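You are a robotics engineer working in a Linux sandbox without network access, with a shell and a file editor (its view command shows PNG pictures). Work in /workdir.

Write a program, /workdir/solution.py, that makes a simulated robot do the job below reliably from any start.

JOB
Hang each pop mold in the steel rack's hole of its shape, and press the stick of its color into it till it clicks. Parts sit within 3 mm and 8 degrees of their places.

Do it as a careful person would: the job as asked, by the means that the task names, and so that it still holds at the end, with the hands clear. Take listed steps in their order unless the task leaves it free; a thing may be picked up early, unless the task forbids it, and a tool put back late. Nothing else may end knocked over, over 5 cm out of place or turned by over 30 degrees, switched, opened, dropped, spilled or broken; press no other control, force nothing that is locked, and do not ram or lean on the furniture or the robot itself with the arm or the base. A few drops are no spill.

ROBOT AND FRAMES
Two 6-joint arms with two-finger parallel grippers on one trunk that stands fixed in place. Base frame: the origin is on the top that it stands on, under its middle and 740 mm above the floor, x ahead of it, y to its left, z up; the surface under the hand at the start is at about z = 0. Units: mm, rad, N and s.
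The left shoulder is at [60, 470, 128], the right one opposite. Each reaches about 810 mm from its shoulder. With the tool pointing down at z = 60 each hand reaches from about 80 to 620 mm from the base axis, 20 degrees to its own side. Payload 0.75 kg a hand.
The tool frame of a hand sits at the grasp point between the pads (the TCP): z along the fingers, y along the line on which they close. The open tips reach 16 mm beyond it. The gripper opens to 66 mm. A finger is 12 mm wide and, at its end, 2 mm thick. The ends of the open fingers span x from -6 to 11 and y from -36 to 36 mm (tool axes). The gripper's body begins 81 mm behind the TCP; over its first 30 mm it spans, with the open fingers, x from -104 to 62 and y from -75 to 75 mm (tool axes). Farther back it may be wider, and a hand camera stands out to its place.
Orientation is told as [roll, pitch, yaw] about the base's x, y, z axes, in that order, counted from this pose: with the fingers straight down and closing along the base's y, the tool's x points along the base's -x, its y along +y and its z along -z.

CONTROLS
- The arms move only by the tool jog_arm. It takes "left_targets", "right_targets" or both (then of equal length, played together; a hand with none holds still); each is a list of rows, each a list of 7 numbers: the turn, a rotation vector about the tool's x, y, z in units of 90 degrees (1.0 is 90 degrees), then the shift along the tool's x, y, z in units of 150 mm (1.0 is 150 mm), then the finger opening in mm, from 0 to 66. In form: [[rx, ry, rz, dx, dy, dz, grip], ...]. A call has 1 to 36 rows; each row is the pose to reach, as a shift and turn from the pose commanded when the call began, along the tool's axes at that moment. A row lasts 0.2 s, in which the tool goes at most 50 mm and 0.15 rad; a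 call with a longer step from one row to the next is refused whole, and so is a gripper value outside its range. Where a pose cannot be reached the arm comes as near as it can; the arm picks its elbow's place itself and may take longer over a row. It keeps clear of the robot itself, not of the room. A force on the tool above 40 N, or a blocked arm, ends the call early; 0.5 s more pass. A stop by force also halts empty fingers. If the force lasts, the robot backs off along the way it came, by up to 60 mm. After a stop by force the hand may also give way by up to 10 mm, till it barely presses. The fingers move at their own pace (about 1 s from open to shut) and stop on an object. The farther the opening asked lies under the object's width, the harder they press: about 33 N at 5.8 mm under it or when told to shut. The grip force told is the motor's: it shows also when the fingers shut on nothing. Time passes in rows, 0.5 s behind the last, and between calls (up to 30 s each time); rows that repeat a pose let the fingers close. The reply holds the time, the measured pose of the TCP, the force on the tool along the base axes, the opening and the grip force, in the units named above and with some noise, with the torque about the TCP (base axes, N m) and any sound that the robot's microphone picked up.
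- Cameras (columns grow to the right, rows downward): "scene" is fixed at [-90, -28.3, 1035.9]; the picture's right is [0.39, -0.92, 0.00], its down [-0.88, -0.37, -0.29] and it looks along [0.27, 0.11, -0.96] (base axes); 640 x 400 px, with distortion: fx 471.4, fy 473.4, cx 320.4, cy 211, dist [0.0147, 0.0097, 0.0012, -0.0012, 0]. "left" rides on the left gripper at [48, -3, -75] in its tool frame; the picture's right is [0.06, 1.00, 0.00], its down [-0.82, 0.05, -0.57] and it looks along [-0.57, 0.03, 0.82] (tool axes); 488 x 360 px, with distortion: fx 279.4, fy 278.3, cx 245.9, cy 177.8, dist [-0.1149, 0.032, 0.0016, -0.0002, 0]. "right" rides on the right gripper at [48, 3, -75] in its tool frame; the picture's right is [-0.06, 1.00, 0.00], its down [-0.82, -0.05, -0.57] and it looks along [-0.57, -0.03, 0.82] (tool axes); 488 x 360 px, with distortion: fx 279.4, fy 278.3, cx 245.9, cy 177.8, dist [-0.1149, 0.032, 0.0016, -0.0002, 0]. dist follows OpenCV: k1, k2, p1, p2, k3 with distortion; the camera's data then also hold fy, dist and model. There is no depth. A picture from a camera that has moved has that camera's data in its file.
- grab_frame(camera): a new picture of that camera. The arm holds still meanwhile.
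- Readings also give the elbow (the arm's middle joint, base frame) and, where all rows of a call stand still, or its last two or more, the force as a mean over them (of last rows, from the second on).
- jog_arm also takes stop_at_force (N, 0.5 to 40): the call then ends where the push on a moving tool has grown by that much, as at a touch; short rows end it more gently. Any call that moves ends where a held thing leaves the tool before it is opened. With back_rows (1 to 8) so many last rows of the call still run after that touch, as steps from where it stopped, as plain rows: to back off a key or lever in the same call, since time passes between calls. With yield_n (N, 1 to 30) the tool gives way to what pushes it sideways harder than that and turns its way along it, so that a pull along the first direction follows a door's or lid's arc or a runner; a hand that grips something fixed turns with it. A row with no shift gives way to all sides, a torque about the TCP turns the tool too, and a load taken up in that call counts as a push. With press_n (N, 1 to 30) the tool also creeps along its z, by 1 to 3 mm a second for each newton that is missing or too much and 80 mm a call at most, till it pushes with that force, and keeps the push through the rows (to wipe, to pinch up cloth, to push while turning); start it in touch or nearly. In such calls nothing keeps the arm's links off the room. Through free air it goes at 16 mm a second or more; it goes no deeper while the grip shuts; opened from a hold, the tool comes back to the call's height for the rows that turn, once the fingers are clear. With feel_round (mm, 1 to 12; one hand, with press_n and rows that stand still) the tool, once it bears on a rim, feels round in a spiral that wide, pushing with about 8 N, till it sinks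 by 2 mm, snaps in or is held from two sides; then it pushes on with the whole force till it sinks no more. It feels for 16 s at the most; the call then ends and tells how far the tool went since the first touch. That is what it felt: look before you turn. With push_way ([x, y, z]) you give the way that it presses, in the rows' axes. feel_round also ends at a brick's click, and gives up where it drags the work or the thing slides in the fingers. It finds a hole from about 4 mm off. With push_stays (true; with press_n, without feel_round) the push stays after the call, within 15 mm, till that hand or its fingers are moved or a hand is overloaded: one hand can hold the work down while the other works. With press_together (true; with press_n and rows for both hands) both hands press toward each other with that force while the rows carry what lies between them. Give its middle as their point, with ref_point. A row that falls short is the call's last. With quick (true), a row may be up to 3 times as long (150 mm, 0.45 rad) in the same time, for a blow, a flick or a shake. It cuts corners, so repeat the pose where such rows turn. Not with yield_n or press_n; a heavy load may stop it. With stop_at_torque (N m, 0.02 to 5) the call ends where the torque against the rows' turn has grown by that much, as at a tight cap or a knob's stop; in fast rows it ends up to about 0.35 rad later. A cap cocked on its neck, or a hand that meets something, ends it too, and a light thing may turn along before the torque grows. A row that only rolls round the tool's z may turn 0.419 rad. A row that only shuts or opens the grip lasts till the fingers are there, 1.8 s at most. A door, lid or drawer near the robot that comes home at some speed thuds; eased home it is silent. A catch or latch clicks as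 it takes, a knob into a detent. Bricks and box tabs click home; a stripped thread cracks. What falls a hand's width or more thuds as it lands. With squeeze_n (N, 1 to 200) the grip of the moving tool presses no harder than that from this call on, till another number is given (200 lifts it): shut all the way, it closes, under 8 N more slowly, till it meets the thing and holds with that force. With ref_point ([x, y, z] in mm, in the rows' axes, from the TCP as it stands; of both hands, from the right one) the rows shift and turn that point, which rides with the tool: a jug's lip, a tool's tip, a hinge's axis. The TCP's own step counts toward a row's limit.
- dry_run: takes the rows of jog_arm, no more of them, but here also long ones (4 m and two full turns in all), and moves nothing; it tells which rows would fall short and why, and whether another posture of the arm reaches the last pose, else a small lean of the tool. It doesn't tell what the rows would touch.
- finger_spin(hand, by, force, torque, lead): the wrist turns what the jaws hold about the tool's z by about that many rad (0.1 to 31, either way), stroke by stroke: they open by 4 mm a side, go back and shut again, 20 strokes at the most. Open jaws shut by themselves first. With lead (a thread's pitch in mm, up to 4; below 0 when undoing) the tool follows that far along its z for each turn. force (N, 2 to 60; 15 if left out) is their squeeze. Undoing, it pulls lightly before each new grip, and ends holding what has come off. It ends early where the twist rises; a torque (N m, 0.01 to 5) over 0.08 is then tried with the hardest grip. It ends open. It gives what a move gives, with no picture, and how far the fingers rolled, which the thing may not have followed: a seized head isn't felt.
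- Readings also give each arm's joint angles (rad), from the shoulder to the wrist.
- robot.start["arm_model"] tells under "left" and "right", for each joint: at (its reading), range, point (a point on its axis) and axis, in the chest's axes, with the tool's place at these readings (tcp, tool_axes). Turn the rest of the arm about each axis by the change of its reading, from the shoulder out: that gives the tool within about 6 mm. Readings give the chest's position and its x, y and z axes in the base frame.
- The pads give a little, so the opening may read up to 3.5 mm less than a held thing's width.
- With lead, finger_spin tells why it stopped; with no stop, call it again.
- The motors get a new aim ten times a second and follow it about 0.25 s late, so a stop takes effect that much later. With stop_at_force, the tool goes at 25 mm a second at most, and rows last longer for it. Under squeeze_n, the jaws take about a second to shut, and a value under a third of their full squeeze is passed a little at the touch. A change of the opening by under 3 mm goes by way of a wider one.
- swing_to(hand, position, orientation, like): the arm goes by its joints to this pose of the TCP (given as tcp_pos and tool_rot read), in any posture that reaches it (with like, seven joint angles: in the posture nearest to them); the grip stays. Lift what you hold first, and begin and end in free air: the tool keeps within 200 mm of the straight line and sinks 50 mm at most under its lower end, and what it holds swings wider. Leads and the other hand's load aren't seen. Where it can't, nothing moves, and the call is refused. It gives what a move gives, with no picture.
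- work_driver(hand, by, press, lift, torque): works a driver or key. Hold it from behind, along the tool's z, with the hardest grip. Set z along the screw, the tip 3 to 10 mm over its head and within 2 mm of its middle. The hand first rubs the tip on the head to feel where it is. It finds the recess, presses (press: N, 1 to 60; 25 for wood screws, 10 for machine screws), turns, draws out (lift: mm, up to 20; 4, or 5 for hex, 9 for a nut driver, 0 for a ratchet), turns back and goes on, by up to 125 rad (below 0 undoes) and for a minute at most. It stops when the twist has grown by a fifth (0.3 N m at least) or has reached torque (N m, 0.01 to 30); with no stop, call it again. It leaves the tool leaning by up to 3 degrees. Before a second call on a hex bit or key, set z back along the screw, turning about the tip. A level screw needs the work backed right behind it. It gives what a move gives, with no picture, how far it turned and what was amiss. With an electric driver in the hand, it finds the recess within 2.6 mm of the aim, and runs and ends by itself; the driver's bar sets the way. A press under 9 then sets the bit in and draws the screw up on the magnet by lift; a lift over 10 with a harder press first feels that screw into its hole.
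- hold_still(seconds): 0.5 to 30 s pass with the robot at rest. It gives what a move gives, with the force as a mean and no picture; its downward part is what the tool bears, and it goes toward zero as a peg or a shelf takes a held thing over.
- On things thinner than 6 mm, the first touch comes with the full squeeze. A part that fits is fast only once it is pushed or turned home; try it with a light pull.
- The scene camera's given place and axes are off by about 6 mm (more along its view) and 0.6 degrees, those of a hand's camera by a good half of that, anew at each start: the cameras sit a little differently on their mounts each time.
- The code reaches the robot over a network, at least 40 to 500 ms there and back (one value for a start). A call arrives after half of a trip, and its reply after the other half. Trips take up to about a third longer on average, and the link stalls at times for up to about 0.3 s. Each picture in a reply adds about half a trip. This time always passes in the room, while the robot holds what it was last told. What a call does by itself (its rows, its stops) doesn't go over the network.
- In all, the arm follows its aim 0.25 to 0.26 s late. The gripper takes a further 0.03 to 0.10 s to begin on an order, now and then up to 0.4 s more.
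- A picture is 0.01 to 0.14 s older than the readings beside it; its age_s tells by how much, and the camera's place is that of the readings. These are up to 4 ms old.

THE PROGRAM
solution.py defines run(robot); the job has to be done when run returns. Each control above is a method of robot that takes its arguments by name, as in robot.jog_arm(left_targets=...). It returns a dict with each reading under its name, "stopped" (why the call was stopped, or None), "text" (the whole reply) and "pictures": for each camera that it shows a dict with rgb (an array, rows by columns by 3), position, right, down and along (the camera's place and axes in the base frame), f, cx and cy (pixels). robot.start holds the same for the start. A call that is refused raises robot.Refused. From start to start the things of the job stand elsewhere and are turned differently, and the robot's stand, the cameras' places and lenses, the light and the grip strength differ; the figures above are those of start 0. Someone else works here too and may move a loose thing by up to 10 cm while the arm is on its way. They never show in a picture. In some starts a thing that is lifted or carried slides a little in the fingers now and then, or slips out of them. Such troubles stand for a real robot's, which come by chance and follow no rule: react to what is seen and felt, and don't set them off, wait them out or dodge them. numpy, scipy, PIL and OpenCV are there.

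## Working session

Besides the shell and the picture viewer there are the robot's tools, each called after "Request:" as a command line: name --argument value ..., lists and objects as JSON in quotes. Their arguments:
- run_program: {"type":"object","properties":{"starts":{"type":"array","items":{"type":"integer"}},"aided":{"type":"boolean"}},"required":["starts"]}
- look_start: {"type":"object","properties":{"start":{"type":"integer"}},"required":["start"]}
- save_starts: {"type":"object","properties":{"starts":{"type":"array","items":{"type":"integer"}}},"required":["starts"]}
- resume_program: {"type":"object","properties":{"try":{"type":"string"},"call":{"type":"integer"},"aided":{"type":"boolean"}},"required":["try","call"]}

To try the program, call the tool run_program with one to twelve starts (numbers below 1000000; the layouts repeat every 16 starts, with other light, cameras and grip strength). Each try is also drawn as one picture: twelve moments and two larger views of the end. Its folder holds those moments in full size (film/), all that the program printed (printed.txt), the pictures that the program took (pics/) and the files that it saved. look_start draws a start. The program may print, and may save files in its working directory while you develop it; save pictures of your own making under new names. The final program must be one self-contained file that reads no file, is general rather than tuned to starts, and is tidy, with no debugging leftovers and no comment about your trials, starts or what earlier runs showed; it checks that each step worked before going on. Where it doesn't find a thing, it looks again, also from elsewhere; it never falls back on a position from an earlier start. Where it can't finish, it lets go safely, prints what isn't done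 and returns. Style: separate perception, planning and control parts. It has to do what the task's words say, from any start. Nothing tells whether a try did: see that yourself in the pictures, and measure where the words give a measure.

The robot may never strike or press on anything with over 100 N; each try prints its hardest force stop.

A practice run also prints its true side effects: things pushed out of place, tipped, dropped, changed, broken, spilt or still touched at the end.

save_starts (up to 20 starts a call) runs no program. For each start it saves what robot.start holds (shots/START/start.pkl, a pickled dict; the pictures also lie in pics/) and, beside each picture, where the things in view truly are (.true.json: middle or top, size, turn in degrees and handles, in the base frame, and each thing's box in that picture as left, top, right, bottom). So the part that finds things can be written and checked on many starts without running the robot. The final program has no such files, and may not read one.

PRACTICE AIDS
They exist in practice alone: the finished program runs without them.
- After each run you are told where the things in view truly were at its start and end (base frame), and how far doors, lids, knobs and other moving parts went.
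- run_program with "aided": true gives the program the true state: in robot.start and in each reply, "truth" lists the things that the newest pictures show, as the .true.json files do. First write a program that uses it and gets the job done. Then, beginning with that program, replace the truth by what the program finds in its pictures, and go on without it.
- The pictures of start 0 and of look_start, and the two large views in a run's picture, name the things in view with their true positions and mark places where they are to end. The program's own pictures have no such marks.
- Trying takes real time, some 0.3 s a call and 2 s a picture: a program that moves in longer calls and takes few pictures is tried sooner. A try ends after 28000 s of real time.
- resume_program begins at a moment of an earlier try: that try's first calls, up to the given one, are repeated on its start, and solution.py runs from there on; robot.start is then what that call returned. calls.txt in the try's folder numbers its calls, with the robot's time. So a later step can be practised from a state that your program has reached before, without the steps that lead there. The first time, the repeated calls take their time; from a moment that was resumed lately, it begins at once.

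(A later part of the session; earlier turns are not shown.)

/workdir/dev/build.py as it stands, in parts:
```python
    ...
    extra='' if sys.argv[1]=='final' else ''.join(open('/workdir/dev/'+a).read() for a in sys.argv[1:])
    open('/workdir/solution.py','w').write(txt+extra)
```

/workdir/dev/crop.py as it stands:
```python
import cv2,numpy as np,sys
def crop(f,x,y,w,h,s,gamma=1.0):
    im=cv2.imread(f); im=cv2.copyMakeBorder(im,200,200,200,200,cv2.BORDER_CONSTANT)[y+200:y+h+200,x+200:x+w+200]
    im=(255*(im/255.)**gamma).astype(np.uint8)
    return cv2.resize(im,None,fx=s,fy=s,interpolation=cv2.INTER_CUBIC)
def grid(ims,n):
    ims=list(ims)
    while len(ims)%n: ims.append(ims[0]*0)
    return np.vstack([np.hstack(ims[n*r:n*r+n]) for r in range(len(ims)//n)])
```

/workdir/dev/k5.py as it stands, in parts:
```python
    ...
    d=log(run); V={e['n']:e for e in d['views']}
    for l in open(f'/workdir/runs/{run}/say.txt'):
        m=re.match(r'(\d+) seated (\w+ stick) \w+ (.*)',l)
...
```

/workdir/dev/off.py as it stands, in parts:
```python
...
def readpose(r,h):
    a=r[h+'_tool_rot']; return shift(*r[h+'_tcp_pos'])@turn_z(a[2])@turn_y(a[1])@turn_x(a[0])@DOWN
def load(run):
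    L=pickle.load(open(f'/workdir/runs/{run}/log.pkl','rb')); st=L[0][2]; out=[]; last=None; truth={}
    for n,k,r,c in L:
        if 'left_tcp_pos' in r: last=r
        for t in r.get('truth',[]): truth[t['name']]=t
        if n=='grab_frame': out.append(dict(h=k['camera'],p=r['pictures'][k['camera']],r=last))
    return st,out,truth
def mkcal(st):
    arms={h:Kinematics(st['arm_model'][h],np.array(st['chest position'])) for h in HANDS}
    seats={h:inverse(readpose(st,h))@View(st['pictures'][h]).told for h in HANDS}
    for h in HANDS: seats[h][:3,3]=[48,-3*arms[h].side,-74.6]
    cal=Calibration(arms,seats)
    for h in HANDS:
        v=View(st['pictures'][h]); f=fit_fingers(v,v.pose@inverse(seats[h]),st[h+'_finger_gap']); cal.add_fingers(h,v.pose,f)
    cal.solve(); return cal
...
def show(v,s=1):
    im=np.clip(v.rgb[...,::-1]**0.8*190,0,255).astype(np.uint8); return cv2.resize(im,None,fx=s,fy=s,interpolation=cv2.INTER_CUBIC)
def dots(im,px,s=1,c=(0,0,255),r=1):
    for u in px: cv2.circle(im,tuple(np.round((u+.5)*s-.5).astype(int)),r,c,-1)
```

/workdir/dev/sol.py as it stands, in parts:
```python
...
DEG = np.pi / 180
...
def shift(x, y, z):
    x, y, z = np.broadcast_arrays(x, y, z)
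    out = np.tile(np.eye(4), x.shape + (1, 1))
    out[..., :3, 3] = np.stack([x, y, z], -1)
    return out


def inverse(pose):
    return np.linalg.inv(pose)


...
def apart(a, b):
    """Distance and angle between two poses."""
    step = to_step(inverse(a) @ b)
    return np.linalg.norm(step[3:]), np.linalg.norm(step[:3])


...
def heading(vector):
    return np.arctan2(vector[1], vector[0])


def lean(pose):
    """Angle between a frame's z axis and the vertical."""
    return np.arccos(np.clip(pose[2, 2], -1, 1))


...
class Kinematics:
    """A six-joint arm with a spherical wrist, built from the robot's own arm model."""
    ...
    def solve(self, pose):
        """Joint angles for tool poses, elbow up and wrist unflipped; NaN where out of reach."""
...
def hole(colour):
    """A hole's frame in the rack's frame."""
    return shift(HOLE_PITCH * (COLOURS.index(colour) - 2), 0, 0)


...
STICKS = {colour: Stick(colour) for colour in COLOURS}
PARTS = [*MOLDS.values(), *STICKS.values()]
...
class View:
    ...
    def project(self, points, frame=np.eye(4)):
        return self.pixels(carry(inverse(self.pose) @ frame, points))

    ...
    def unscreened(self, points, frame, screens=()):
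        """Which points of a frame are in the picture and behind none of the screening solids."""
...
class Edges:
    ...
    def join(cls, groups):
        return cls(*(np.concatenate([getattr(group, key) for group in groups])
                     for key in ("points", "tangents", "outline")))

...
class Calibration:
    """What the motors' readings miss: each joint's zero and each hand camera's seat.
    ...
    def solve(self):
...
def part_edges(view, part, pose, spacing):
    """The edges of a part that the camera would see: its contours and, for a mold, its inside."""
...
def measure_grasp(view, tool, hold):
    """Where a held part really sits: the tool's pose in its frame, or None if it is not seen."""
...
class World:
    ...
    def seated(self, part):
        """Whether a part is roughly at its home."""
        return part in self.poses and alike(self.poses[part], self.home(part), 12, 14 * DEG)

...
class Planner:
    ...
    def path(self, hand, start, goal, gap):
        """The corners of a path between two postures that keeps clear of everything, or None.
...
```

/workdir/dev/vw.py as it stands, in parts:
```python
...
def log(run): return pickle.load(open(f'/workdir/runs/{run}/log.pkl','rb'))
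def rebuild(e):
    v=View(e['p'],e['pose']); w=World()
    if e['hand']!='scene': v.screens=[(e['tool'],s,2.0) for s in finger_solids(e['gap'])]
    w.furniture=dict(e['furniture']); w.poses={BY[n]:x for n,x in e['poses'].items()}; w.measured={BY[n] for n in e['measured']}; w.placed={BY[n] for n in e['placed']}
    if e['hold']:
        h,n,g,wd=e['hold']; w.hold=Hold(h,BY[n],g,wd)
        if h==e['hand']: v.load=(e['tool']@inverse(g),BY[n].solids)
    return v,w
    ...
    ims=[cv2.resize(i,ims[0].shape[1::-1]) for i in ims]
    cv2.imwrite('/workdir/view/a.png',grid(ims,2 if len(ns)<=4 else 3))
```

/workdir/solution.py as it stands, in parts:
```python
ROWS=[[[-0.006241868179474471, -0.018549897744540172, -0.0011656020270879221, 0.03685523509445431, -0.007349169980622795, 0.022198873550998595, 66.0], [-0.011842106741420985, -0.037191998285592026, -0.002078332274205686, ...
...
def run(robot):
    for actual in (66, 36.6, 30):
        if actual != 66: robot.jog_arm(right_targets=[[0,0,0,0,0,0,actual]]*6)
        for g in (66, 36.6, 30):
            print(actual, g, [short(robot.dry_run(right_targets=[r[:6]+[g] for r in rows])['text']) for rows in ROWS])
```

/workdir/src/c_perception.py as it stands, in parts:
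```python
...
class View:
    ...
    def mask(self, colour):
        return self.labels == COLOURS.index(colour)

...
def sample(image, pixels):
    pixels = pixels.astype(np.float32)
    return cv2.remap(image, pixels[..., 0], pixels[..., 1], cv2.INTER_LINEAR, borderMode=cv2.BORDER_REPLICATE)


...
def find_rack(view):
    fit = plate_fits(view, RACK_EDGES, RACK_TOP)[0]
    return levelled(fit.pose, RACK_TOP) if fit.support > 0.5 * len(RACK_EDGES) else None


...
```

```bash
cd /workdir/dev; python3 - <<'E'
import pickle
d=pickle.load(open('/workdir/runs/011_start25/thin.pkl','rb')); L=d['log']
rows=[L[i][1]['right_targets'] for i in (480,482,484,486,488,490)]
open('/workdir/solution.py','w').write('ROWS='+repr(rows)+'''
def short(t): return t.split('short: ')[1].replace("the arm would meet the robot's body; ","")[:42] if 'short by' in t else 'ok'
def run(robot):
    for actual in (44, 36.6, 30, 21):
        robot.jog_arm(right_targets=[[0,0,0,0,0,0,actual]]*6)
        print(actual, [short(robot.dry_run(right_targets=[r[:6]+[actual] for r in rows])['text']) for rows in ROWS])
''')
E
```

```text
(no output)
```

Request:
resume_program --try "011_start25" --call 480 --aided true

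```text
start 25: the program ran to its end; ended at 954 s after 28 calls; force stops 0; side effects: none; picture: runs/013_start25/film.png
truly, at the start (base frame, mm): steel mold rack middle [239.0, -45.0, 36.0], turned 11.0 degrees; red pop mold middle [25.0, 290.0, 41.0], turned 102.0 degrees; yellow pop mold middle [31.0, 213.0, 41.0], turned -101.0 degrees; green pop mold middle [443.0, 240.0, 41.0], turned 154.0 degrees; purple pop mold middle [288.0, 302.0, 41.0], turned -54.0 degrees; orange pop mold middle [394.0, 108.0, 41.0], turned -60.0 degrees; red pop stick middle [151.0, -213.0, 56.0], turned 41.0 degrees; yellow pop stick middle [392.0, -317.0, 27.0], turned -6.0 degrees; green pop stick middle [203.0, -404.0, 23.0], turned -34.0 degrees; purple pop stick middle [114.0, -254.0, 27.0], turned -92.0 degrees; orange pop stick middle [487.0, -177.0, 27.0], turned 92.0 degrees; drying block middle [219.0, -241.0, 26.0], turned -90.0 degrees; ice pop leaflet middle [641.0, -85.0, 133.0], turned -86.0 degrees
truly, at the end (base frame, mm): steel mold rack middle [239.0, -44.0, 36.0], turned 10.0 degrees; yellow pop mold middle [365.0, -21.0, 49.0], turned 101.0 degrees; green pop mold middle [301.0, -32.0, 49.0], turned -170.0 degrees; orange pop mold middle [240.0, -44.0, 49.0], turned -50.0 degrees; red pop stick middle [176.0, -55.0, 88.0], turned 11.0 degrees; yellow pop stick middle [392.0, -317.0, 27.0], turned -6.0 degrees; green pop stick middle [203.0, -404.0, 23.0], turned -34.0 degrees; purple pop stick middle [112.0, -67.0, 88.0], turned 10.0 degrees; orange pop stick middle [240.0, -44.0, 88.0], turned -169.0 degrees; drying block middle [219.0, -241.0, 26.0], turned -90.0 degrees
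44 ['row 17, 18 (row 17: short by 42.0 mm and 0', 'row 16, 17, 18 (row 16: short by 5.0 mm an', 'row 17, 18 (row 17: short by 43.0 mm and 0', 'row 17, 18 (row 17: short by 23.0 mm and 0', 'row 17, 18 (row 17: short by 31.0 mm and 0', 'ok']
36.6 ['row 17, 18 (row 17: short by 36.0 mm and 0', 'row 17, 18 (row 17: short by 45.0 mm and 0', 'row 17, 18 (row 17: short by 38.0 mm and 0', 'row 18 (row 18: short by 4.0 mm and 0.0 ra', 'row 17, 18 (row 17: short by 24.0 mm and 0', 'ok']
30 ['row 17, 18 (row 17: short by 29.0 mm and 0', 'row 17, 18 (row 17: short by 41.0 mm and 0', 'row 17, 18 (row 17: short by 33.0 mm and 0', 'ok', 'row 17, 18 (row 17: short by 16.0 mm and 0', 'ok']
21 ['row 17, 18 (row 17: short by 19.0 mm and 0', 'row 17, 18 (row 17: short by 34.0 mm and 0', 'row 17, 18 (row 17: short by 26.0 mm and 0', 'ok', 'row 17, 18 (row 17: short by 5.0 mm and 0.', 'ok']
```

```bash
cd /workdir/dev; cat > y1.py <<'E'
from off import *
import glob
BY={p.name:p for p in PARTS}
rows=[]
for r in sorted(glob.glob('/workdir/runs/'+sys.argv[1]+'*')):
    d=pickle.load(open(r+'/thin.pkl','rb')); T={k.replace(' pop',''):v for k,v in d['truth'].items()}; L=d['log']
    if 'steel mold rack' not in T: continue
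    ry=T['steel mold rack']['yaw']; out=[]
    for p in STICKS.values():
        t=T.get(p.name)
        if t is None or abs(t['centre'][2]-88)>3: continue
        err=(t['yaw']-ry+90)%180-90
        vs=[v for v in d['views'] if v['hold'] and v['hold'][1]==p.name]
        v=vs[-1]; n=v['n']; hand=v['hold'][0]
        nxt=[u for u in d['views'] if u['n']>n][0]
        # final grasp = inverse(place)@tool ; the last view is before the last measure, so use the press pose
        i=[i for i in range(n,nxt['n']) if 'press_n' in L[i][1]]
        e=L[i[0]-1][2]; e2=L[i[-1]][2]
        K=Kinematics(d['start']['arm_model'][hand],np.array(d['start']['chest position'])); cal=Calibration({hand:K},d['seats']); cal.errors=d['errors']
        def flat(e):
            tool=cal.tool(hand,K.solve(readpose(e,hand))); y=tool[:3,1]
            return (heading(y)/DEG-ry+45)%90-45, np.arcsin(y[2])/DEG, 180-lean(tool)/DEG
        tv=[x for x in L[n-1][2].get('truth',[]) if x['name'].replace(' pop','')==p.name]
        y=v['tool'][:3,1]; hov=(tv[0]['yaw']-heading(y)/DEG+45)%90-45 if tv else np.nan
        a,b=flat(e),flat(e2); rows.append((err,a[0],b[0],hov))
        out.append(f"{p.name[0]}{hand[0].upper()} w{v['hold'][3]:.0f} s{a[2]:.0f} err{err:+.0f} jaw{a[0]:+.1f}/{b[0]:+.1f} rel{hov:+.0f}")
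    print(r[-2:],' | '.join(out))
rows=np.array(rows); print('rms err',rows[:,0].std(),'err-jaw',(rows[:,0]-rows[:,2]).std(),'jaw',rows[:,2].std(),'rel',np.nanstd(rows[:,3]))
E
python3 y1.py 011
```

```text
17 pR w22 s18 err+1 jaw+0.4/+0.5 rel+0 | rR w22 s18 err+1 jaw+0.3/+0.5 rel+1 | oR w22 s21 err+0 jaw-3.0/-3.0 rel+4 | gL w22 s20 err+4 jaw+3.1/+3.3 rel+1 | yL w22 s18 err+0 jaw-0.9/-1.2 rel+1
18 pL w22 s21 err+5 jaw+4.8/+5.0 rel-0 | rL w22 s19 err-1 jaw-1.2/-1.3 rel+1 | oL w22 s19 err-3 jaw-5.7/-5.8 rel+7 | gL w22 s20 err-2 jaw-1.6/-1.6 rel+0 | yR w13 s17 err+0 jaw-0.3/-0.3 rel-0
19 pL w22 s20 err+5 jaw+4.4/+4.6 rel-0 | rL w22 s18 err+0 jaw+0.6/+0.3 rel+0 | oL w22 s18 err+0 jaw-0.4/-0.5 rel+0 | gL w22 s22 err+4 jaw+3.1/+3.1 rel+1 | yR w22 s18 err-1 jaw-1.0/-0.7 rel+0
20 pL w22 s21 err+3 jaw+2.2/+2.4 rel+0 | rL w22 s21 err+5 jaw+2.0/+2.0 rel+4 | oR w13 s18 err+4 jaw+3.2/+3.2 rel+0 | gL w22 s20 err-2 jaw-1.7/-1.8 rel+1 | yR w22 s17 err+2 jaw+1.5/+1.5 rel+1
22 pL w22 s19 err+1 jaw+0.3/+0.1 rel+1 | rR w22 s19 err+1 jaw+1.5/+1.6 rel+1 | oR w22 s2 err-7 jaw-9.0/-9.0 rel+9 | gR w22 s17 err+1 jaw+1.4/+1.1 rel-0 | yR w22 s17 err+1 jaw+1.4/+1.7 rel-1
24 pL w13 s19 err-7 jaw-6.6/-6.6 rel-0 | rL w13 s15 err-2 jaw-1.8/-1.6 rel-0 | oL w22 s18 err+4 jaw+5.0/+4.9 rel-0 | gL w22 s19 err-3 jaw-3.7/-3.9 rel+2 | yR w22 s18 err+0 jaw+1.2/+1.3 rel-1
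25 pR w22 s18 err+0 jaw-0.5/-0.6 rel+0 | rR w22 s1 err+1 jaw+0.5/+0.4 rel+0 | oR w22 s19 err+1 jaw+2.1/+1.7 rel-2 | yR w22 s44 err+3 jaw+2.6/+2.3 rel+0
26 pL w22 s19 err+0 jaw+1.0/+0.5 rel+0 | rL w22 s18 err-1 jaw+2.8/+2.3 rel-8 | oR w22 s19 err+1 jaw+0.2/+0.4 rel-0 | gR w13 s0 err-4 jaw-4.6/-4.6 rel+1 | yR w22 s18 err-1 jaw-1.5/-0.8 rel-0
27 pL w22 s20 err+4 jaw+4.9/+4.9 rel-2 | rL w22 s19 err-2 jaw-0.4/-1.0 rel-1 | oR w22 s19 err-1 jaw-1.0/-0.8 rel-1 | gR w22 s18 err-2 jaw-1.1/-0.6 rel-1 | yR w22 s19 err-1 jaw-0.2/+0.1 rel-1
29 pL w22 s14 err+8 jaw+7.2/+7.4 rel+1 | rL w22 s13 err+0 jaw+0.4/+0.4 rel-0 | oL w22 s17 err-1 jaw-0.8/-1.0 rel-0 | gL w22 s20 err+4 jaw+3.6/+3.9 rel-0 | yR w22 s18 err+0 jaw-0.9/-0.5 rel+0
30 
31 pL w22 s18 err+0 jaw+0.9/+0.9 rel-1 | rL w22 s20 err+4 jaw+4.6/+4.9 rel-1 | oR w22 s18 err-1 jaw+8.0/+7.9 rel-10 | gR w22 s18 err+1 jaw+1.8/+2.0 rel-1 | yR w22 s18 err+4 jaw+1.0/+6.7 rel-1
rms err 2.85839797045058 err-jaw 1.65385187181646 jaw 3.2225176816653045 rel 2.5830801651241244
```

```bash
cd /workdir/dev; cat > holds.py <<'E'
# gather the pictures of held parts, with truth
from vw import *
import glob
out=[]
for r in sorted(glob.glob('/workdir/runs/'+sys.argv[1]+'*')):
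    d=log(os.path.basename(r)); L=d['log']
    said={int(l.split()[0]):l for l in open(r+'/say.txt') if '  hold' in l}
    for v in d['views']:
        if v['hold'] and v['n'] in said:
            tv=[x for x in L[v['n']-1][2].get('truth',[]) if x['name'].replace(' pop','')==v['hold'][1]]
            v['truth']=tv[0] if tv else None; v['run']=r[-2:]; v['said']=said[v['n']].strip(); out.append(v)
    del d
pickle.dump(out,open(f'/workdir/dev/holds_{sys.argv[1]}.pkl','wb')); print(len(out))
E
sed -i '1a import os' holds.py; python3 holds.py 011; python3 - <<'E'
from vw import *
H=pickle.load(open('holds_011.pkl','rb'))
ims=[]
for run,name in (('29','purple stick'),('24','purple stick'),('18','purple stick'),('24','orange stick'),('22','orange stick'),('31','orange stick')):
    e=[h for h in H if h['run']==run and h['hold'][1]==name][-1]
    v,w=rebuild(e); v.load=None; g=measure_grasp(v,e['tool'],w.hold); pose=e['tool']@inverse(g)
    s=2.2; im=show(v,s); ed=part_edges(v,w.hold.part,pose,1.0); ed=ed[v.unscreened(ed.points,pose)]; dots(im,v.project(ed.points,pose),s,(255,255,255),0)
    im=im[:int(250*s),int(130*s):int(360*s)].copy(); cv2.putText(im,f"{run} {e['n']}",(4,16),0,0.55,(0,0,255),2); ims.append(im); print(run,e['said'],e['truth']['yaw'],e['truth']['tilt'])
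cv2.imwrite('/workdir/view/a.png',grid(ims,3))
E
```

```text
380
29 312   hold 20.9 [-1.  -0.6  3.   0.7 -0.4 -0.8] 95.0 3
24 301   hold 10.9 [ 1.1 -0.7 -4.6  0.5  0.2 -1. ] 88.0 3
18 305   hold 20.8 [ 0.2  0.4  1.3  0.2  0.2 -1.1] -89.0 2
24 451   hold 21.1 [ 0.8  3.4 -1.1  0.2  0.5  0.5] -84.0 4
22 505   hold 22.2 [ 0.2 -0.2 -1.   0.2  0.1 -0.1] -98.0 1
31 560   hold 22.2 [ 0.6 -0.5  1.9  0.3 -0.  -0.2] 86.0 1
```

View /workdir/view/a.png

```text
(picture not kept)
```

```bash
cd /workdir; sed -n 130,232p src/c_perception.py
```

```text
        pixels = view.project(self.points, pose)
        along = unit(view.project(self.points + 0.3 * self.tangents, pose) - pixels)
        return pixels, np.stack([along[..., 1], -along[..., 0]], -1)


@dataclass
class Fit:
    pose: np.ndarray
    support: float = 0.0         # how many edge points the picture confirms
    count: int = 0               # how many should be in sight
    information: np.ndarray = field(default_factory=lambda: np.zeros((6, 6)))
    share: float = 1.0           # what share of its edges nothing hides

    @property
    def quality(self):
        return self.support / max(self.count, 1)


def nearest_edges(view, edges, pose, reach, mask):
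    """For each edge point: the edge that the picture has near it, its normal and a weight."""
    pixels, normals = edges.in_picture(view, pose)
    steps = np.arange(-reach - 2, reach + 2.01, 0.5)
    line = pixels[:, None] + steps[:, None] * normals[:, None]
    beside = 1.1 * np.stack([-normals[:, 1], normals[:, 0]], -1)[:, None]
    profile = sum(sample(view.rgb, line + k * beside) for k in (-1, 0, 1)) / 3
    slope = np.linalg.norm(profile[:, 2:] - profile[:, :-2], axis=2) / np.sqrt(3)
    level = profile.mean(2)[:, 1:-1] + 0.06
    steps = steps[4:-4]
    before, here, after = slope[:, 2:-4], slope[:, 3:-3], slope[:, 4:-2]
    contrast = here / level[:, 3:-3]
    strength = contrast / (contrast + 0.02) * (contrast > 0.006) * ((here >= before) & (here > after))
    if mask is not None:
        own = sample(mask, line)
        shaded = np.maximum(own, sample(view.dark, line))
        leaves = np.clip(1.5 * (own[:, :-8] - own[:, 8:]), 0, 1) * contrast / (contrast + 0.06)
        strength = strength * np.where(edges.outline[:, None], leaves, np.minimum(shaded[:, :-8], shaded[:, 8:]))
    best = (strength * np.exp(-0.5 * (steps / reach) ** 2)).argmax(1)
    chosen = np.arange(len(best)), best
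    bend = np.minimum(before[chosen] - 2 * here[chosen] + after[chosen], -1e-9)
    offset = steps[best] + np.clip(0.25 * (before[chosen] - after[chosen]) / bend, -0.5, 0.5)
    return pixels + offset[:, None] * normals, normals, strength[chosen]


def fit_edges(view, model, pose, prior, reaches, mask=None, bleed=0.0):
    """Move a pose till the model's edges lie on the picture's.

    model(pose) gives the edges in sight; prior(pose) gives misfits in standard deviations;
    bleed is by how many pixels a bright background eats into an outline.
    """
    nudges = [to_pose(step) for step in np.diag([1e-4] * 3 + [1e-2] * 3)]
    sizes = np.array([1e-4] * 3 + [1e-2] * 3)
    fit = Fit(pose)
    for reach in reaches:
        edges = model(pose)
        if len(edges) < 8:
            return Fit(pose)
        found, normals, weights = nearest_edges(view, edges, pose, reach, mask)
        found = found + bleed * normals * edges.outline[:, None]

        def misfit(trial):
            return np.r_[((view.project(edges.points, trial) - found) * normals).sum(1), prior(trial)]

        count = len(edges)
        for tolerance in (0.5 * reach, 0.3 * reach, 0.25 * reach):
            error = misfit(pose)
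            slopes = (np.array([misfit(pose @ nudge) for nudge in nudges]) - error).T / sizes
            trust = np.ones(len(error))
            trust[:count] = weights / (1 + (error[:count] / tolerance) ** 2) / (0.45 * reach) ** 2
            normal = slopes.T @ (slopes * trust[:, None]) + np.diag([1.0] * 3 + [1e-4] * 3)
            pose = pose @ to_pose(-np.linalg.solve(normal, slopes.T @ (trust * error)))
        support = (np.minimum(1.5 * weights, 1) * np.exp(-0.5 * (misfit(pose)[:count] / 0.8) ** 2)).sum()
        fit = Fit(pose, support, count, slopes[:count].T @ (slopes[:count] * trust[:count, None]))
    return fit


def near(reference, turn, offset):
    """A prior: the pose is the reference, give or take so much about and along its axes."""
    back, spread = inverse(reference), np.r_[np.broadcast_to(turn, 3), np.broadcast_to(offset, 3)]
    return lambda pose: to_step(back @ pose) / spread


def scattered(pose):
    """A pose, and six more a little to its sides."""
    return [pose] + [moved(pose, offset) for offset in ring(ellipse(7, corners=6), 0)]


def level_at(z, give, slant=0.0, tilt=DEG):
    """A prior: the origin is at that height and z leans by that much, anywhere and any way round."""
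    def misfit(pose):
        leaning = [lean(pose) - slant] if slant > 0.2 else pose[:2, 2]
        return np.r_[(pose[2, 3] - z) / give, np.array(leaning) / tilt]
    return misfit


def search_level(view, edges, z, middle, span, headings, scales=(1.0,), keep=6):
    """Best poses of a flat, level model at height z within span of a middle, by its edges alone."""
    cell = max(1.5, np.linalg.norm(np.r_[middle, z] - view.pose[:3, 3]) / view.focal[0])
    half = int(np.linalg.norm(edges.points, axis=1).max() * max(scales) / cell) + 3
    xs, ys = (m + cell * np.arange(-int(s / cell) - half, int(s / cell) + half + 1) for m, s in zip(middle, span))
    grid = np.stack(np.broadcast_arrays(xs[None], ys[:, None], float(z)), -1)
    seen = view.unscreened(grid.reshape(-1, 3), np.eye(4)).reshape(grid.shape[:2])
    flat = sample(view.grey, view.project(grid))
    gx, gy = cv2.Sobel(flat, -1, 1, 0) / 8, cv2.Sobel(flat, -1, 0, 1) / 8
```

```bash
cd /workdir; for x in "18 orange" "22 orange" "26 red" "31 orange" "17 orange"; do set -- $x; echo "== $x"; awk -v n="$2 stick" '/found/{on=index($0,n)>0} on' runs/011_start$1/say.txt | grep -E "pick|gripped|hold|last look|SETB|found" | cut -c1-110 | tail -14; done; awk '$1>=58 && $1<=100' runs/011_start22/say.txt | cut -c1-120
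```

```text
== 18 orange
411 found orange stick right [388.4 -23.5  26.4] 117
413 pick orange stick left slant 21 tilt 96 21.6 to [265.  360.   23.9] 63 False
417   last look [-1.7  0.8 11.6 -0.5 -0.2  1.2]
425   gripped 20.8
427   hold 20.8 [-1.   2.4 -0.4  1.4  0.1  0.8]
430   hold 20.8 [-0.4  5.2  0.4 -1.3 -0.1  1.6]
439 found orange stick left [263.1 347.3  23.9] 63
441 pick orange stick left slant 43 tilt 20 21.6 to [244.8  38.9  91.1] 0 True
444   last look [-0.1 -0.  -1.   0.1 -0.2  0.9]
455   gripped 21.9
457   hold 21.9 [-1.4 -0.3 -3.9  0.6  0.2  0.7]
462   hold 21.9 [-0.7 -0.8 -1.8  0.4  0.  -0.3]
== 22 orange
485 found orange stick right [ 297.1 -442.1   60.1] 0
487 pick orange stick right slant 0 tilt 0 21.6 to [304.7 -86.6  90.7] 0 True
489   last look [ 0.1 -0.1 15.1  1.  -0.8 -0.2]
497   gripped 22.3
499   hold 22.3 [ 0.5 -1.4 -8.5  0.   0.4  0.9]
505   hold 22.2 [ 0.2 -0.2 -1.   0.2  0.1 -0.1]
== 26 red
356 found red stick right [ 106.4 -201.3   26.7] 117
358 pick red stick right slant 9 tilt 108 21.6 to [ 40.  165.   23.9] 63 False
361   last look [-0.1  0.1  0.4 -0.1  0.8  0.4]
368   gripped 20.9
370   hold 20.9 [-1.  -0.3  0.9 -0.2 -0.2  0.8]
374   hold 20.9 [-0.1  0.1  0.1  0.1 -0.   0.1]
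386 found red stick left [ 85.2 134.2  23.3] 63
388 pick red stick left slant 43 tilt 20 21.6 to [337.6  45.   91.7] 0 True
391   last look [ 0.7  0.3 -5.8 -0.9 -0.1  0.4]
399   gripped 22.4
401   hold 22.4 [ 0.8 -0.5  1.3 -0.5  0.1  0.8]
408   hold 22.4 [ 0.6 -1.3  2.   0.5 -0.  -0.4]
== 31 orange
500   hold 11.0 [-0.6 -0.  -0.1 -1.   0.1  0.2]
503   hold 10.9 [ 0.6  1.2 -0.2 -0.2  0.   0.1]
513 found orange stick right [  85.  -225.3   25.8] 117
515 pick orange stick right slant 21 tilt 96 21.6 to [  40.  -255.    23.9] 63 False
518   last look [-0.1  0.1 -0.6  0.5  0.2  0.3]
526   gripped 21.0
528   hold 21.0 [-0.4  0.3  0.   0.9  0.  -0.5]
531   hold 21.0 [-1.4 -0.   0.1  0.1 -0.2 -0.1]
541 found orange stick right [  38.6 -252.4   23.4] 63
543 pick orange stick right slant 43 tilt 20 21.6 to [225.4 -14.6  90.9] 0 True
545   last look [ 0.3  0.   2.1 -0.3 -0.9 -0.8]
553   gripped 22.2
555   hold 22.2 [ 2.5 -1.   4.5 -0.1  0.2  0.8]
560   hold 22.2 [ 0.6 -0.5  1.9  0.3 -0.  -0.2]
== 17 orange
412   hold 20.8 [ 0.3 -1.2  1.4 -0.1  0.1  0.5]
417   hold 20.8 [ -1.4 -17.5  -3.6   8.6  -0.8  -0.4]
417 SETBACK orange stick Setback('the orange stick has slid in the fingers')
419   hold 20.8 [-0.4  5.  -0.5 -2.1 -0.2  0.5]
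424   hold 20.8 [  1.7 -10.   -7.7   5.9   0.1 -10.7]
424 SETBACK orange stick Setback('the orange stick has slid in the fingers')
426   hold 20.8 [-2.1  3.2  3.2 -0.8  0.1 -0.4]
430   hold 20.8 [-0.1  1.6  3.8 -2.  -0.7 10.7]
444 found orange stick left [ 82.1 200.6  24.3] 64
446 pick orange stick right slant 44 tilt 20 21.6 to [234.9  13.5  90.7] 0 True
450   last look [ 0.2 -0.5  3.2  0.3 -0.  -0. ]
460   gripped 21.8
462   hold 21.8 [ 2.4 -1.  -1.7  0.3  1.1  1.4]
468   hold 21.2 [ 0.1 -0.1 -0.3 -0.7  0.2  0. ]
58     adv -2.23 [ 0.5  0.3 -1.3] 0.97
61     adv 0.5 [-0.   0.5  0.8] 0.75
63   gripped 48.8
65   hold 48.8 [ 0.5 -1.   1.1 -0.1 -0.1  1.5]
66 put purple mold [323.8  39.4  90. ] True
68   home seen True [-0.1  0.2 -0.4]
71   hold 48.6 [ 0.7  0.7 -0.7  0.2  0.1 -0.2]
77     adv -1.5 [ 0.1 -0.1  1.2] 0.64
79     adv -1.74 [ 1.6 -2.4  4.3] 3.76
80 SETBACK purple mold Setback('the purple mold met something on its way down')
82   hold 48.6 [ 0.  -0.1 -0.4  0.   0.  -0. ]
83 put purple mold [323.6  39.5  89.6] True
85   home seen True [-0.2 -0.2  0.2]
87   hold 48.6 [-0.  -0.   0.3 -0.  -0.  -0. ]
89     adv -0.47 [-0.4  0.8 -0.5] 0.98
91     adv 0.79 [-0.4  0.1  0.3] 0.67
92     adv 0.3 [0.2 0.1 0.3] 0.3
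93     adv 0.1 [-0.2  0.5  0.1] 0.59
95     adv 0.55 [-0.8  0.3  0.8] 0.99
99 seated purple mold left [0.6 0.2 0.  0.3]
```

```bash
cd /workdir; sed -n 232,377p src/c_perception.py | grep -n "^def " ; sed -n '/^def find_filled_rack/,/^def find_block/p' src/c_perception.py; sed -n '/^def find_carton/,$p' src/c_perception.py
```

```text
43:def fit_plate(view, edges, pose, prior, reaches, screens=()):
49:def plate_fits(view, edges, z):
57:def find_rack(view):
62:def find_block(view):
73:def find_filled_rack(view, rack, colours):
95:def find_rack_near(view, rack, span):
104:def patches(view, mask, z):
113:def find_leaflet(view):
130:def find_carton(view):
138:def fit_fingers(view, tool, gap):
def find_filled_rack(view, rack, colours):
    """The rack from afar, not far from where it was, by its edges and the molds that hang in it; or None."""
    seats = np.array([hole(colour)[:3, 3] for colour in colours])
    edges = RACK_EDGES[np.linalg.norm(RACK_EDGES.points[:, None] - seats, axis=2).min(1) > 30]
    masks = [cv2.blur(view.mask(colour).astype(np.float32), (9, 9)) for colour in colours]

    def molds_seen(pose):
        pixels = view.project(seats + (0, 0, COLLAR_DEPTH), pose)
        return sum(sample(mask, pixel[None, None])[0, 0] for mask, pixel in zip(masks, pixels))

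    guesses = [shift(*spot[:2], RACK_TOP) @ turn_z(heading(rack[:3, 0]) + turn * DEG) @ shift(*-seat)
               for colour, seat in zip(colours, seats)
               for _, spot, _ in patches(view, view.mask(colour), RACK_TOP + COLLAR_DEPTH)
               if np.linalg.norm(spot - carry(rack, seat[None])) < 200 for turn in range(-45, 46, 2)]
    fits = [fit_plate(view, edges, guess, near(guess, (DEG, DEG, 2 * DEG), 5), (4, 3, 2, 1.5))
            for guess in sorted(guesses, key=molds_seen, reverse=True)[:100]]
    fit = max(fits, key=lambda trial: trial.quality + molds_seen(trial.pose) / len(colours), default=None)
    if fit is None or fit.quality < 0.4 or molds_seen(fit.pose) < 0.5 * len(colours):
        return None
    return levelled(fit.pose, RACK_TOP)


def find_rack_near(view, rack, span):
    """The rack in a hand's picture, within span of where it is thought to be, either way round."""
    spread = np.arange(-3, 4) * 3 * DEG * span / 60
    headings = heading(rack[:3, 0]) + np.r_[spread, spread + np.pi]
    guesses = search_level(view, RACK_EDGES[::2], RACK_TOP, rack[:2, 3], (span, span), headings, (0.95, 1, 1.05))
    fits = [fit_plate(view, RACK_EDGES, guess, near(guess, 4 * DEG, 15), (8, 6, 4, 3, 2, 2)) for guess in guesses]
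    return max(fits, key=lambda fit: fit.support)


def patches(view, mask, z):
    """For each patch of a mask: its pixel, the point at height z that this shows, and its area in mm2."""
    _, _, stats, middles = cv2.connectedComponentsWithStats(mask.astype(np.uint8))
    for pixel, count in zip(middles[1:], stats[1:, cv2.CC_STAT_AREA]):
        spot = view.at_height(pixel, z) if count > 12 else None
        if spot is not None and -130 < spot[0] < 800 and abs(spot[1]) < 780:
            yield pixel, spot, count * (np.linalg.norm(spot - view.pose[:3, 3]) / view.focal[0]) ** 2


def find_leaflet(view):
    """The leaflet's pose, from the row of five coloured discs in its lower corner, or None."""
    pitch, first = 34.4, carry(turn_x(-LEAFLET_LEAN), np.array([[19.0, 0, 45]]))[0]
    discs = [(i, spot) for i, colour in enumerate(COLOURS)
             for _, spot, area in patches(view, view.mask(colour), first[2]) if 200 < area < 1100]
    best, least = None, np.inf
    for (i, a), (j, b) in itertools.combinations(discs, 2):
        if j - i < 3 or abs(np.linalg.norm(b - a) / (j - i) - pitch) > 3:
            continue
        step = (b - a) / (j - i)
        misses = [min([np.linalg.norm(spot - a - (k - i) * step) for m, spot in discs if m == k] + [10])
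                  for k in range(5)]
        if sum(misses) < min(least, 15):
            best, least = shift(*(a - i * step)) @ turn_z(heading(step)) @ shift(*-first), sum(misses)
    return best


def find_carton(view):
    """The pose of the red carton, which is far larger than any part, or None."""
    for _, spot, area in patches(view, view.mask("red"), 100.0):
        if area > 6500:
            return shift(*spot[:2], 0)
    return None


def fit_fingers(view, tool, gap):
    """The tool's pose as the hand's own camera sees it, from the outline of the open fingers."""
    points, tangents = [], []
    for side, (line, count) in itertools.product((-1, 1), zip(FINGER_LINES, (14, 5, 20))):
        start, end = (line + [0, gap / 2, 0]) * [1, side, 1]
        points.append(start + (end - start) * (np.arange(count)[:, None] + 1) / (count + 1))
        tangents.append(np.tile(unit(end - start) * -side, (count, 1)))
    edges = Edges(np.vstack(points), np.vstack(tangents), np.ones(2 * 39, bool))
    return fit_edges(view, lambda _: edges, tool, near(tool, 0.5 * DEG, 5.0), (30, 20, 10, 5, 3, 2), view.dark)
def find_carton(view):
    """The pose of the red carton, which is far larger than any part, or None."""
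    for _, spot, area in patches(view, view.mask("red"), 100.0):
        if area > 6500:
            return shift(*spot[:2], 0)
    return None


def fit_fingers(view, tool, gap):
    """The tool's pose as the hand's own camera sees it, from the outline of the open fingers."""
    points, tangents = [], []
    for side, (line, count) in itertools.product((-1, 1), zip(FINGER_LINES, (14, 5, 20))):
        start, end = (line + [0, gap / 2, 0]) * [1, side, 1]
        points.append(start + (end - start) * (np.arange(count)[:, None] + 1) / (count + 1))
        tangents.append(np.tile(unit(end - start) * -side, (count, 1)))
    edges = Edges(np.vstack(points), np.vstack(tangents), np.ones(2 * 39, bool))
    return fit_edges(view, lambda _: edges, tool, near(tool, 0.5 * DEG, 5.0), (30, 20, 10, 5, 3, 2), view.dark)
```

```bash
cd /workdir; sed -n '/^def plate_fits/,/^def find_block/p' src/c_perception.py; cd dev; python3 - <<'E'
from vw import *
for run in ('011_start17','011_start24','011_start27','011_start29','010_start5'):
    d=log(run); out=[]
    for e in d['views']:
        if e['hand']=='scene' and e['n']>100:
            v,w=rebuild(e); cs=[c for c in COLOURS if w.seated(MOLDS[c])]
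            if not cs: continue
            seats=np.array([hole(c)[:3,3] for c in cs]); masks=[cv2.blur(v.mask(c).astype(np.float32),(9,9)) for c in cs]
            f=lambda pose: np.mean([sample(m,p[None,None])[0,0] for m,p in zip(masks,v.project(seats+(0,0,COLLAR_DEPTH),pose))])
            R=w.furniture['rack']; out.append((e['n'],len(cs),*[round(float(f(R@shift(x,y,0))),2) for x,y in ((0,0),(15,0),(25,0),(0,15),(0,-15),(0,25),(0,-25))]))
    print(run,out[:2],out[-1])
    if run=='011_start17':
        for e in d['views'][:4]:
            if e['hand']!='scene':
                v,w=rebuild(e); t=time.time(); r=find_rack(v); print(e['n'],None if r is None else apart(r,d['views'][30]['furniture']['rack']),time.time()-t)
    del d
E
```

```text
def plate_fits(view, edges, z):
    """Likely poses of the rack's or the block's top anywhere on the table, from afar, best first."""
    guesses = search_level(view, edges[::2], z, (280, 0), (300, 600), np.arange(0, 360, 3) * DEG, keep=10)
    fits = [fit_plate(view, edges, guess @ turn_z(way), level_at(z, 8), (4, 3, 2, 1.5))
            for guess in guesses for way in (0, np.pi)]
    return sorted(fits, key=lambda fit: -fit.support)


def find_rack(view):
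    fit = plate_fits(view, RACK_EDGES, RACK_TOP)[0]
    return levelled(fit.pose, RACK_TOP) if fit.support > 0.5 * len(RACK_EDGES) else None


def find_block(view):
011_start17 [(653, 5, 1.0, 0.98, 0.64, 1.0, 0.81, 0.96, 0.3)] (653, 5, 1.0, 0.98, 0.64, 1.0, 0.81, 0.96, 0.3)
6 (np.float64(7.517183844300251), np.float64(0.01824360069980434)) 6.6915552616119385
9 (np.float64(2.848291609572227), np.float64(0.00010654883222871035)) 6.900836944580078
12 (np.float64(7.3700371128662345), np.float64(0.0007199188264987977)) 6.182406187057495
011_start24 [(239, 5, 0.97, 0.94, 0.75, 0.9, 0.98, 0.44, 0.8), (687, 5, 1.0, 1.0, 0.83, 0.97, 1.0, 0.53, 0.81)] (687, 5, 1.0, 1.0, 0.83, 0.97, 1.0, 0.53, 0.81)
011_start27 [(688, 5, 1.0, 1.0, 0.85, 0.99, 1.0, 0.68, 0.72)] (688, 5, 1.0, 1.0, 0.85, 0.99, 1.0, 0.68, 0.72)
011_start29 [(756, 5, 1.0, 1.0, 0.79, 0.99, 0.99, 0.66, 0.64)] (756, 5, 1.0, 1.0, 0.79, 0.99, 0.99, 0.66, 0.64)
010_start5 [(664, 5, 0.81, 0.59, 0.32, 0.63, 0.81, 0.36, 0.55), (665, 5, 0.88, 0.73, 0.52, 0.72, 0.86, 0.4, 0.57)] (1318, 3, 0.89, 0.84, 0.72, 0.85, 0.64, 0.55, 0.34)
```

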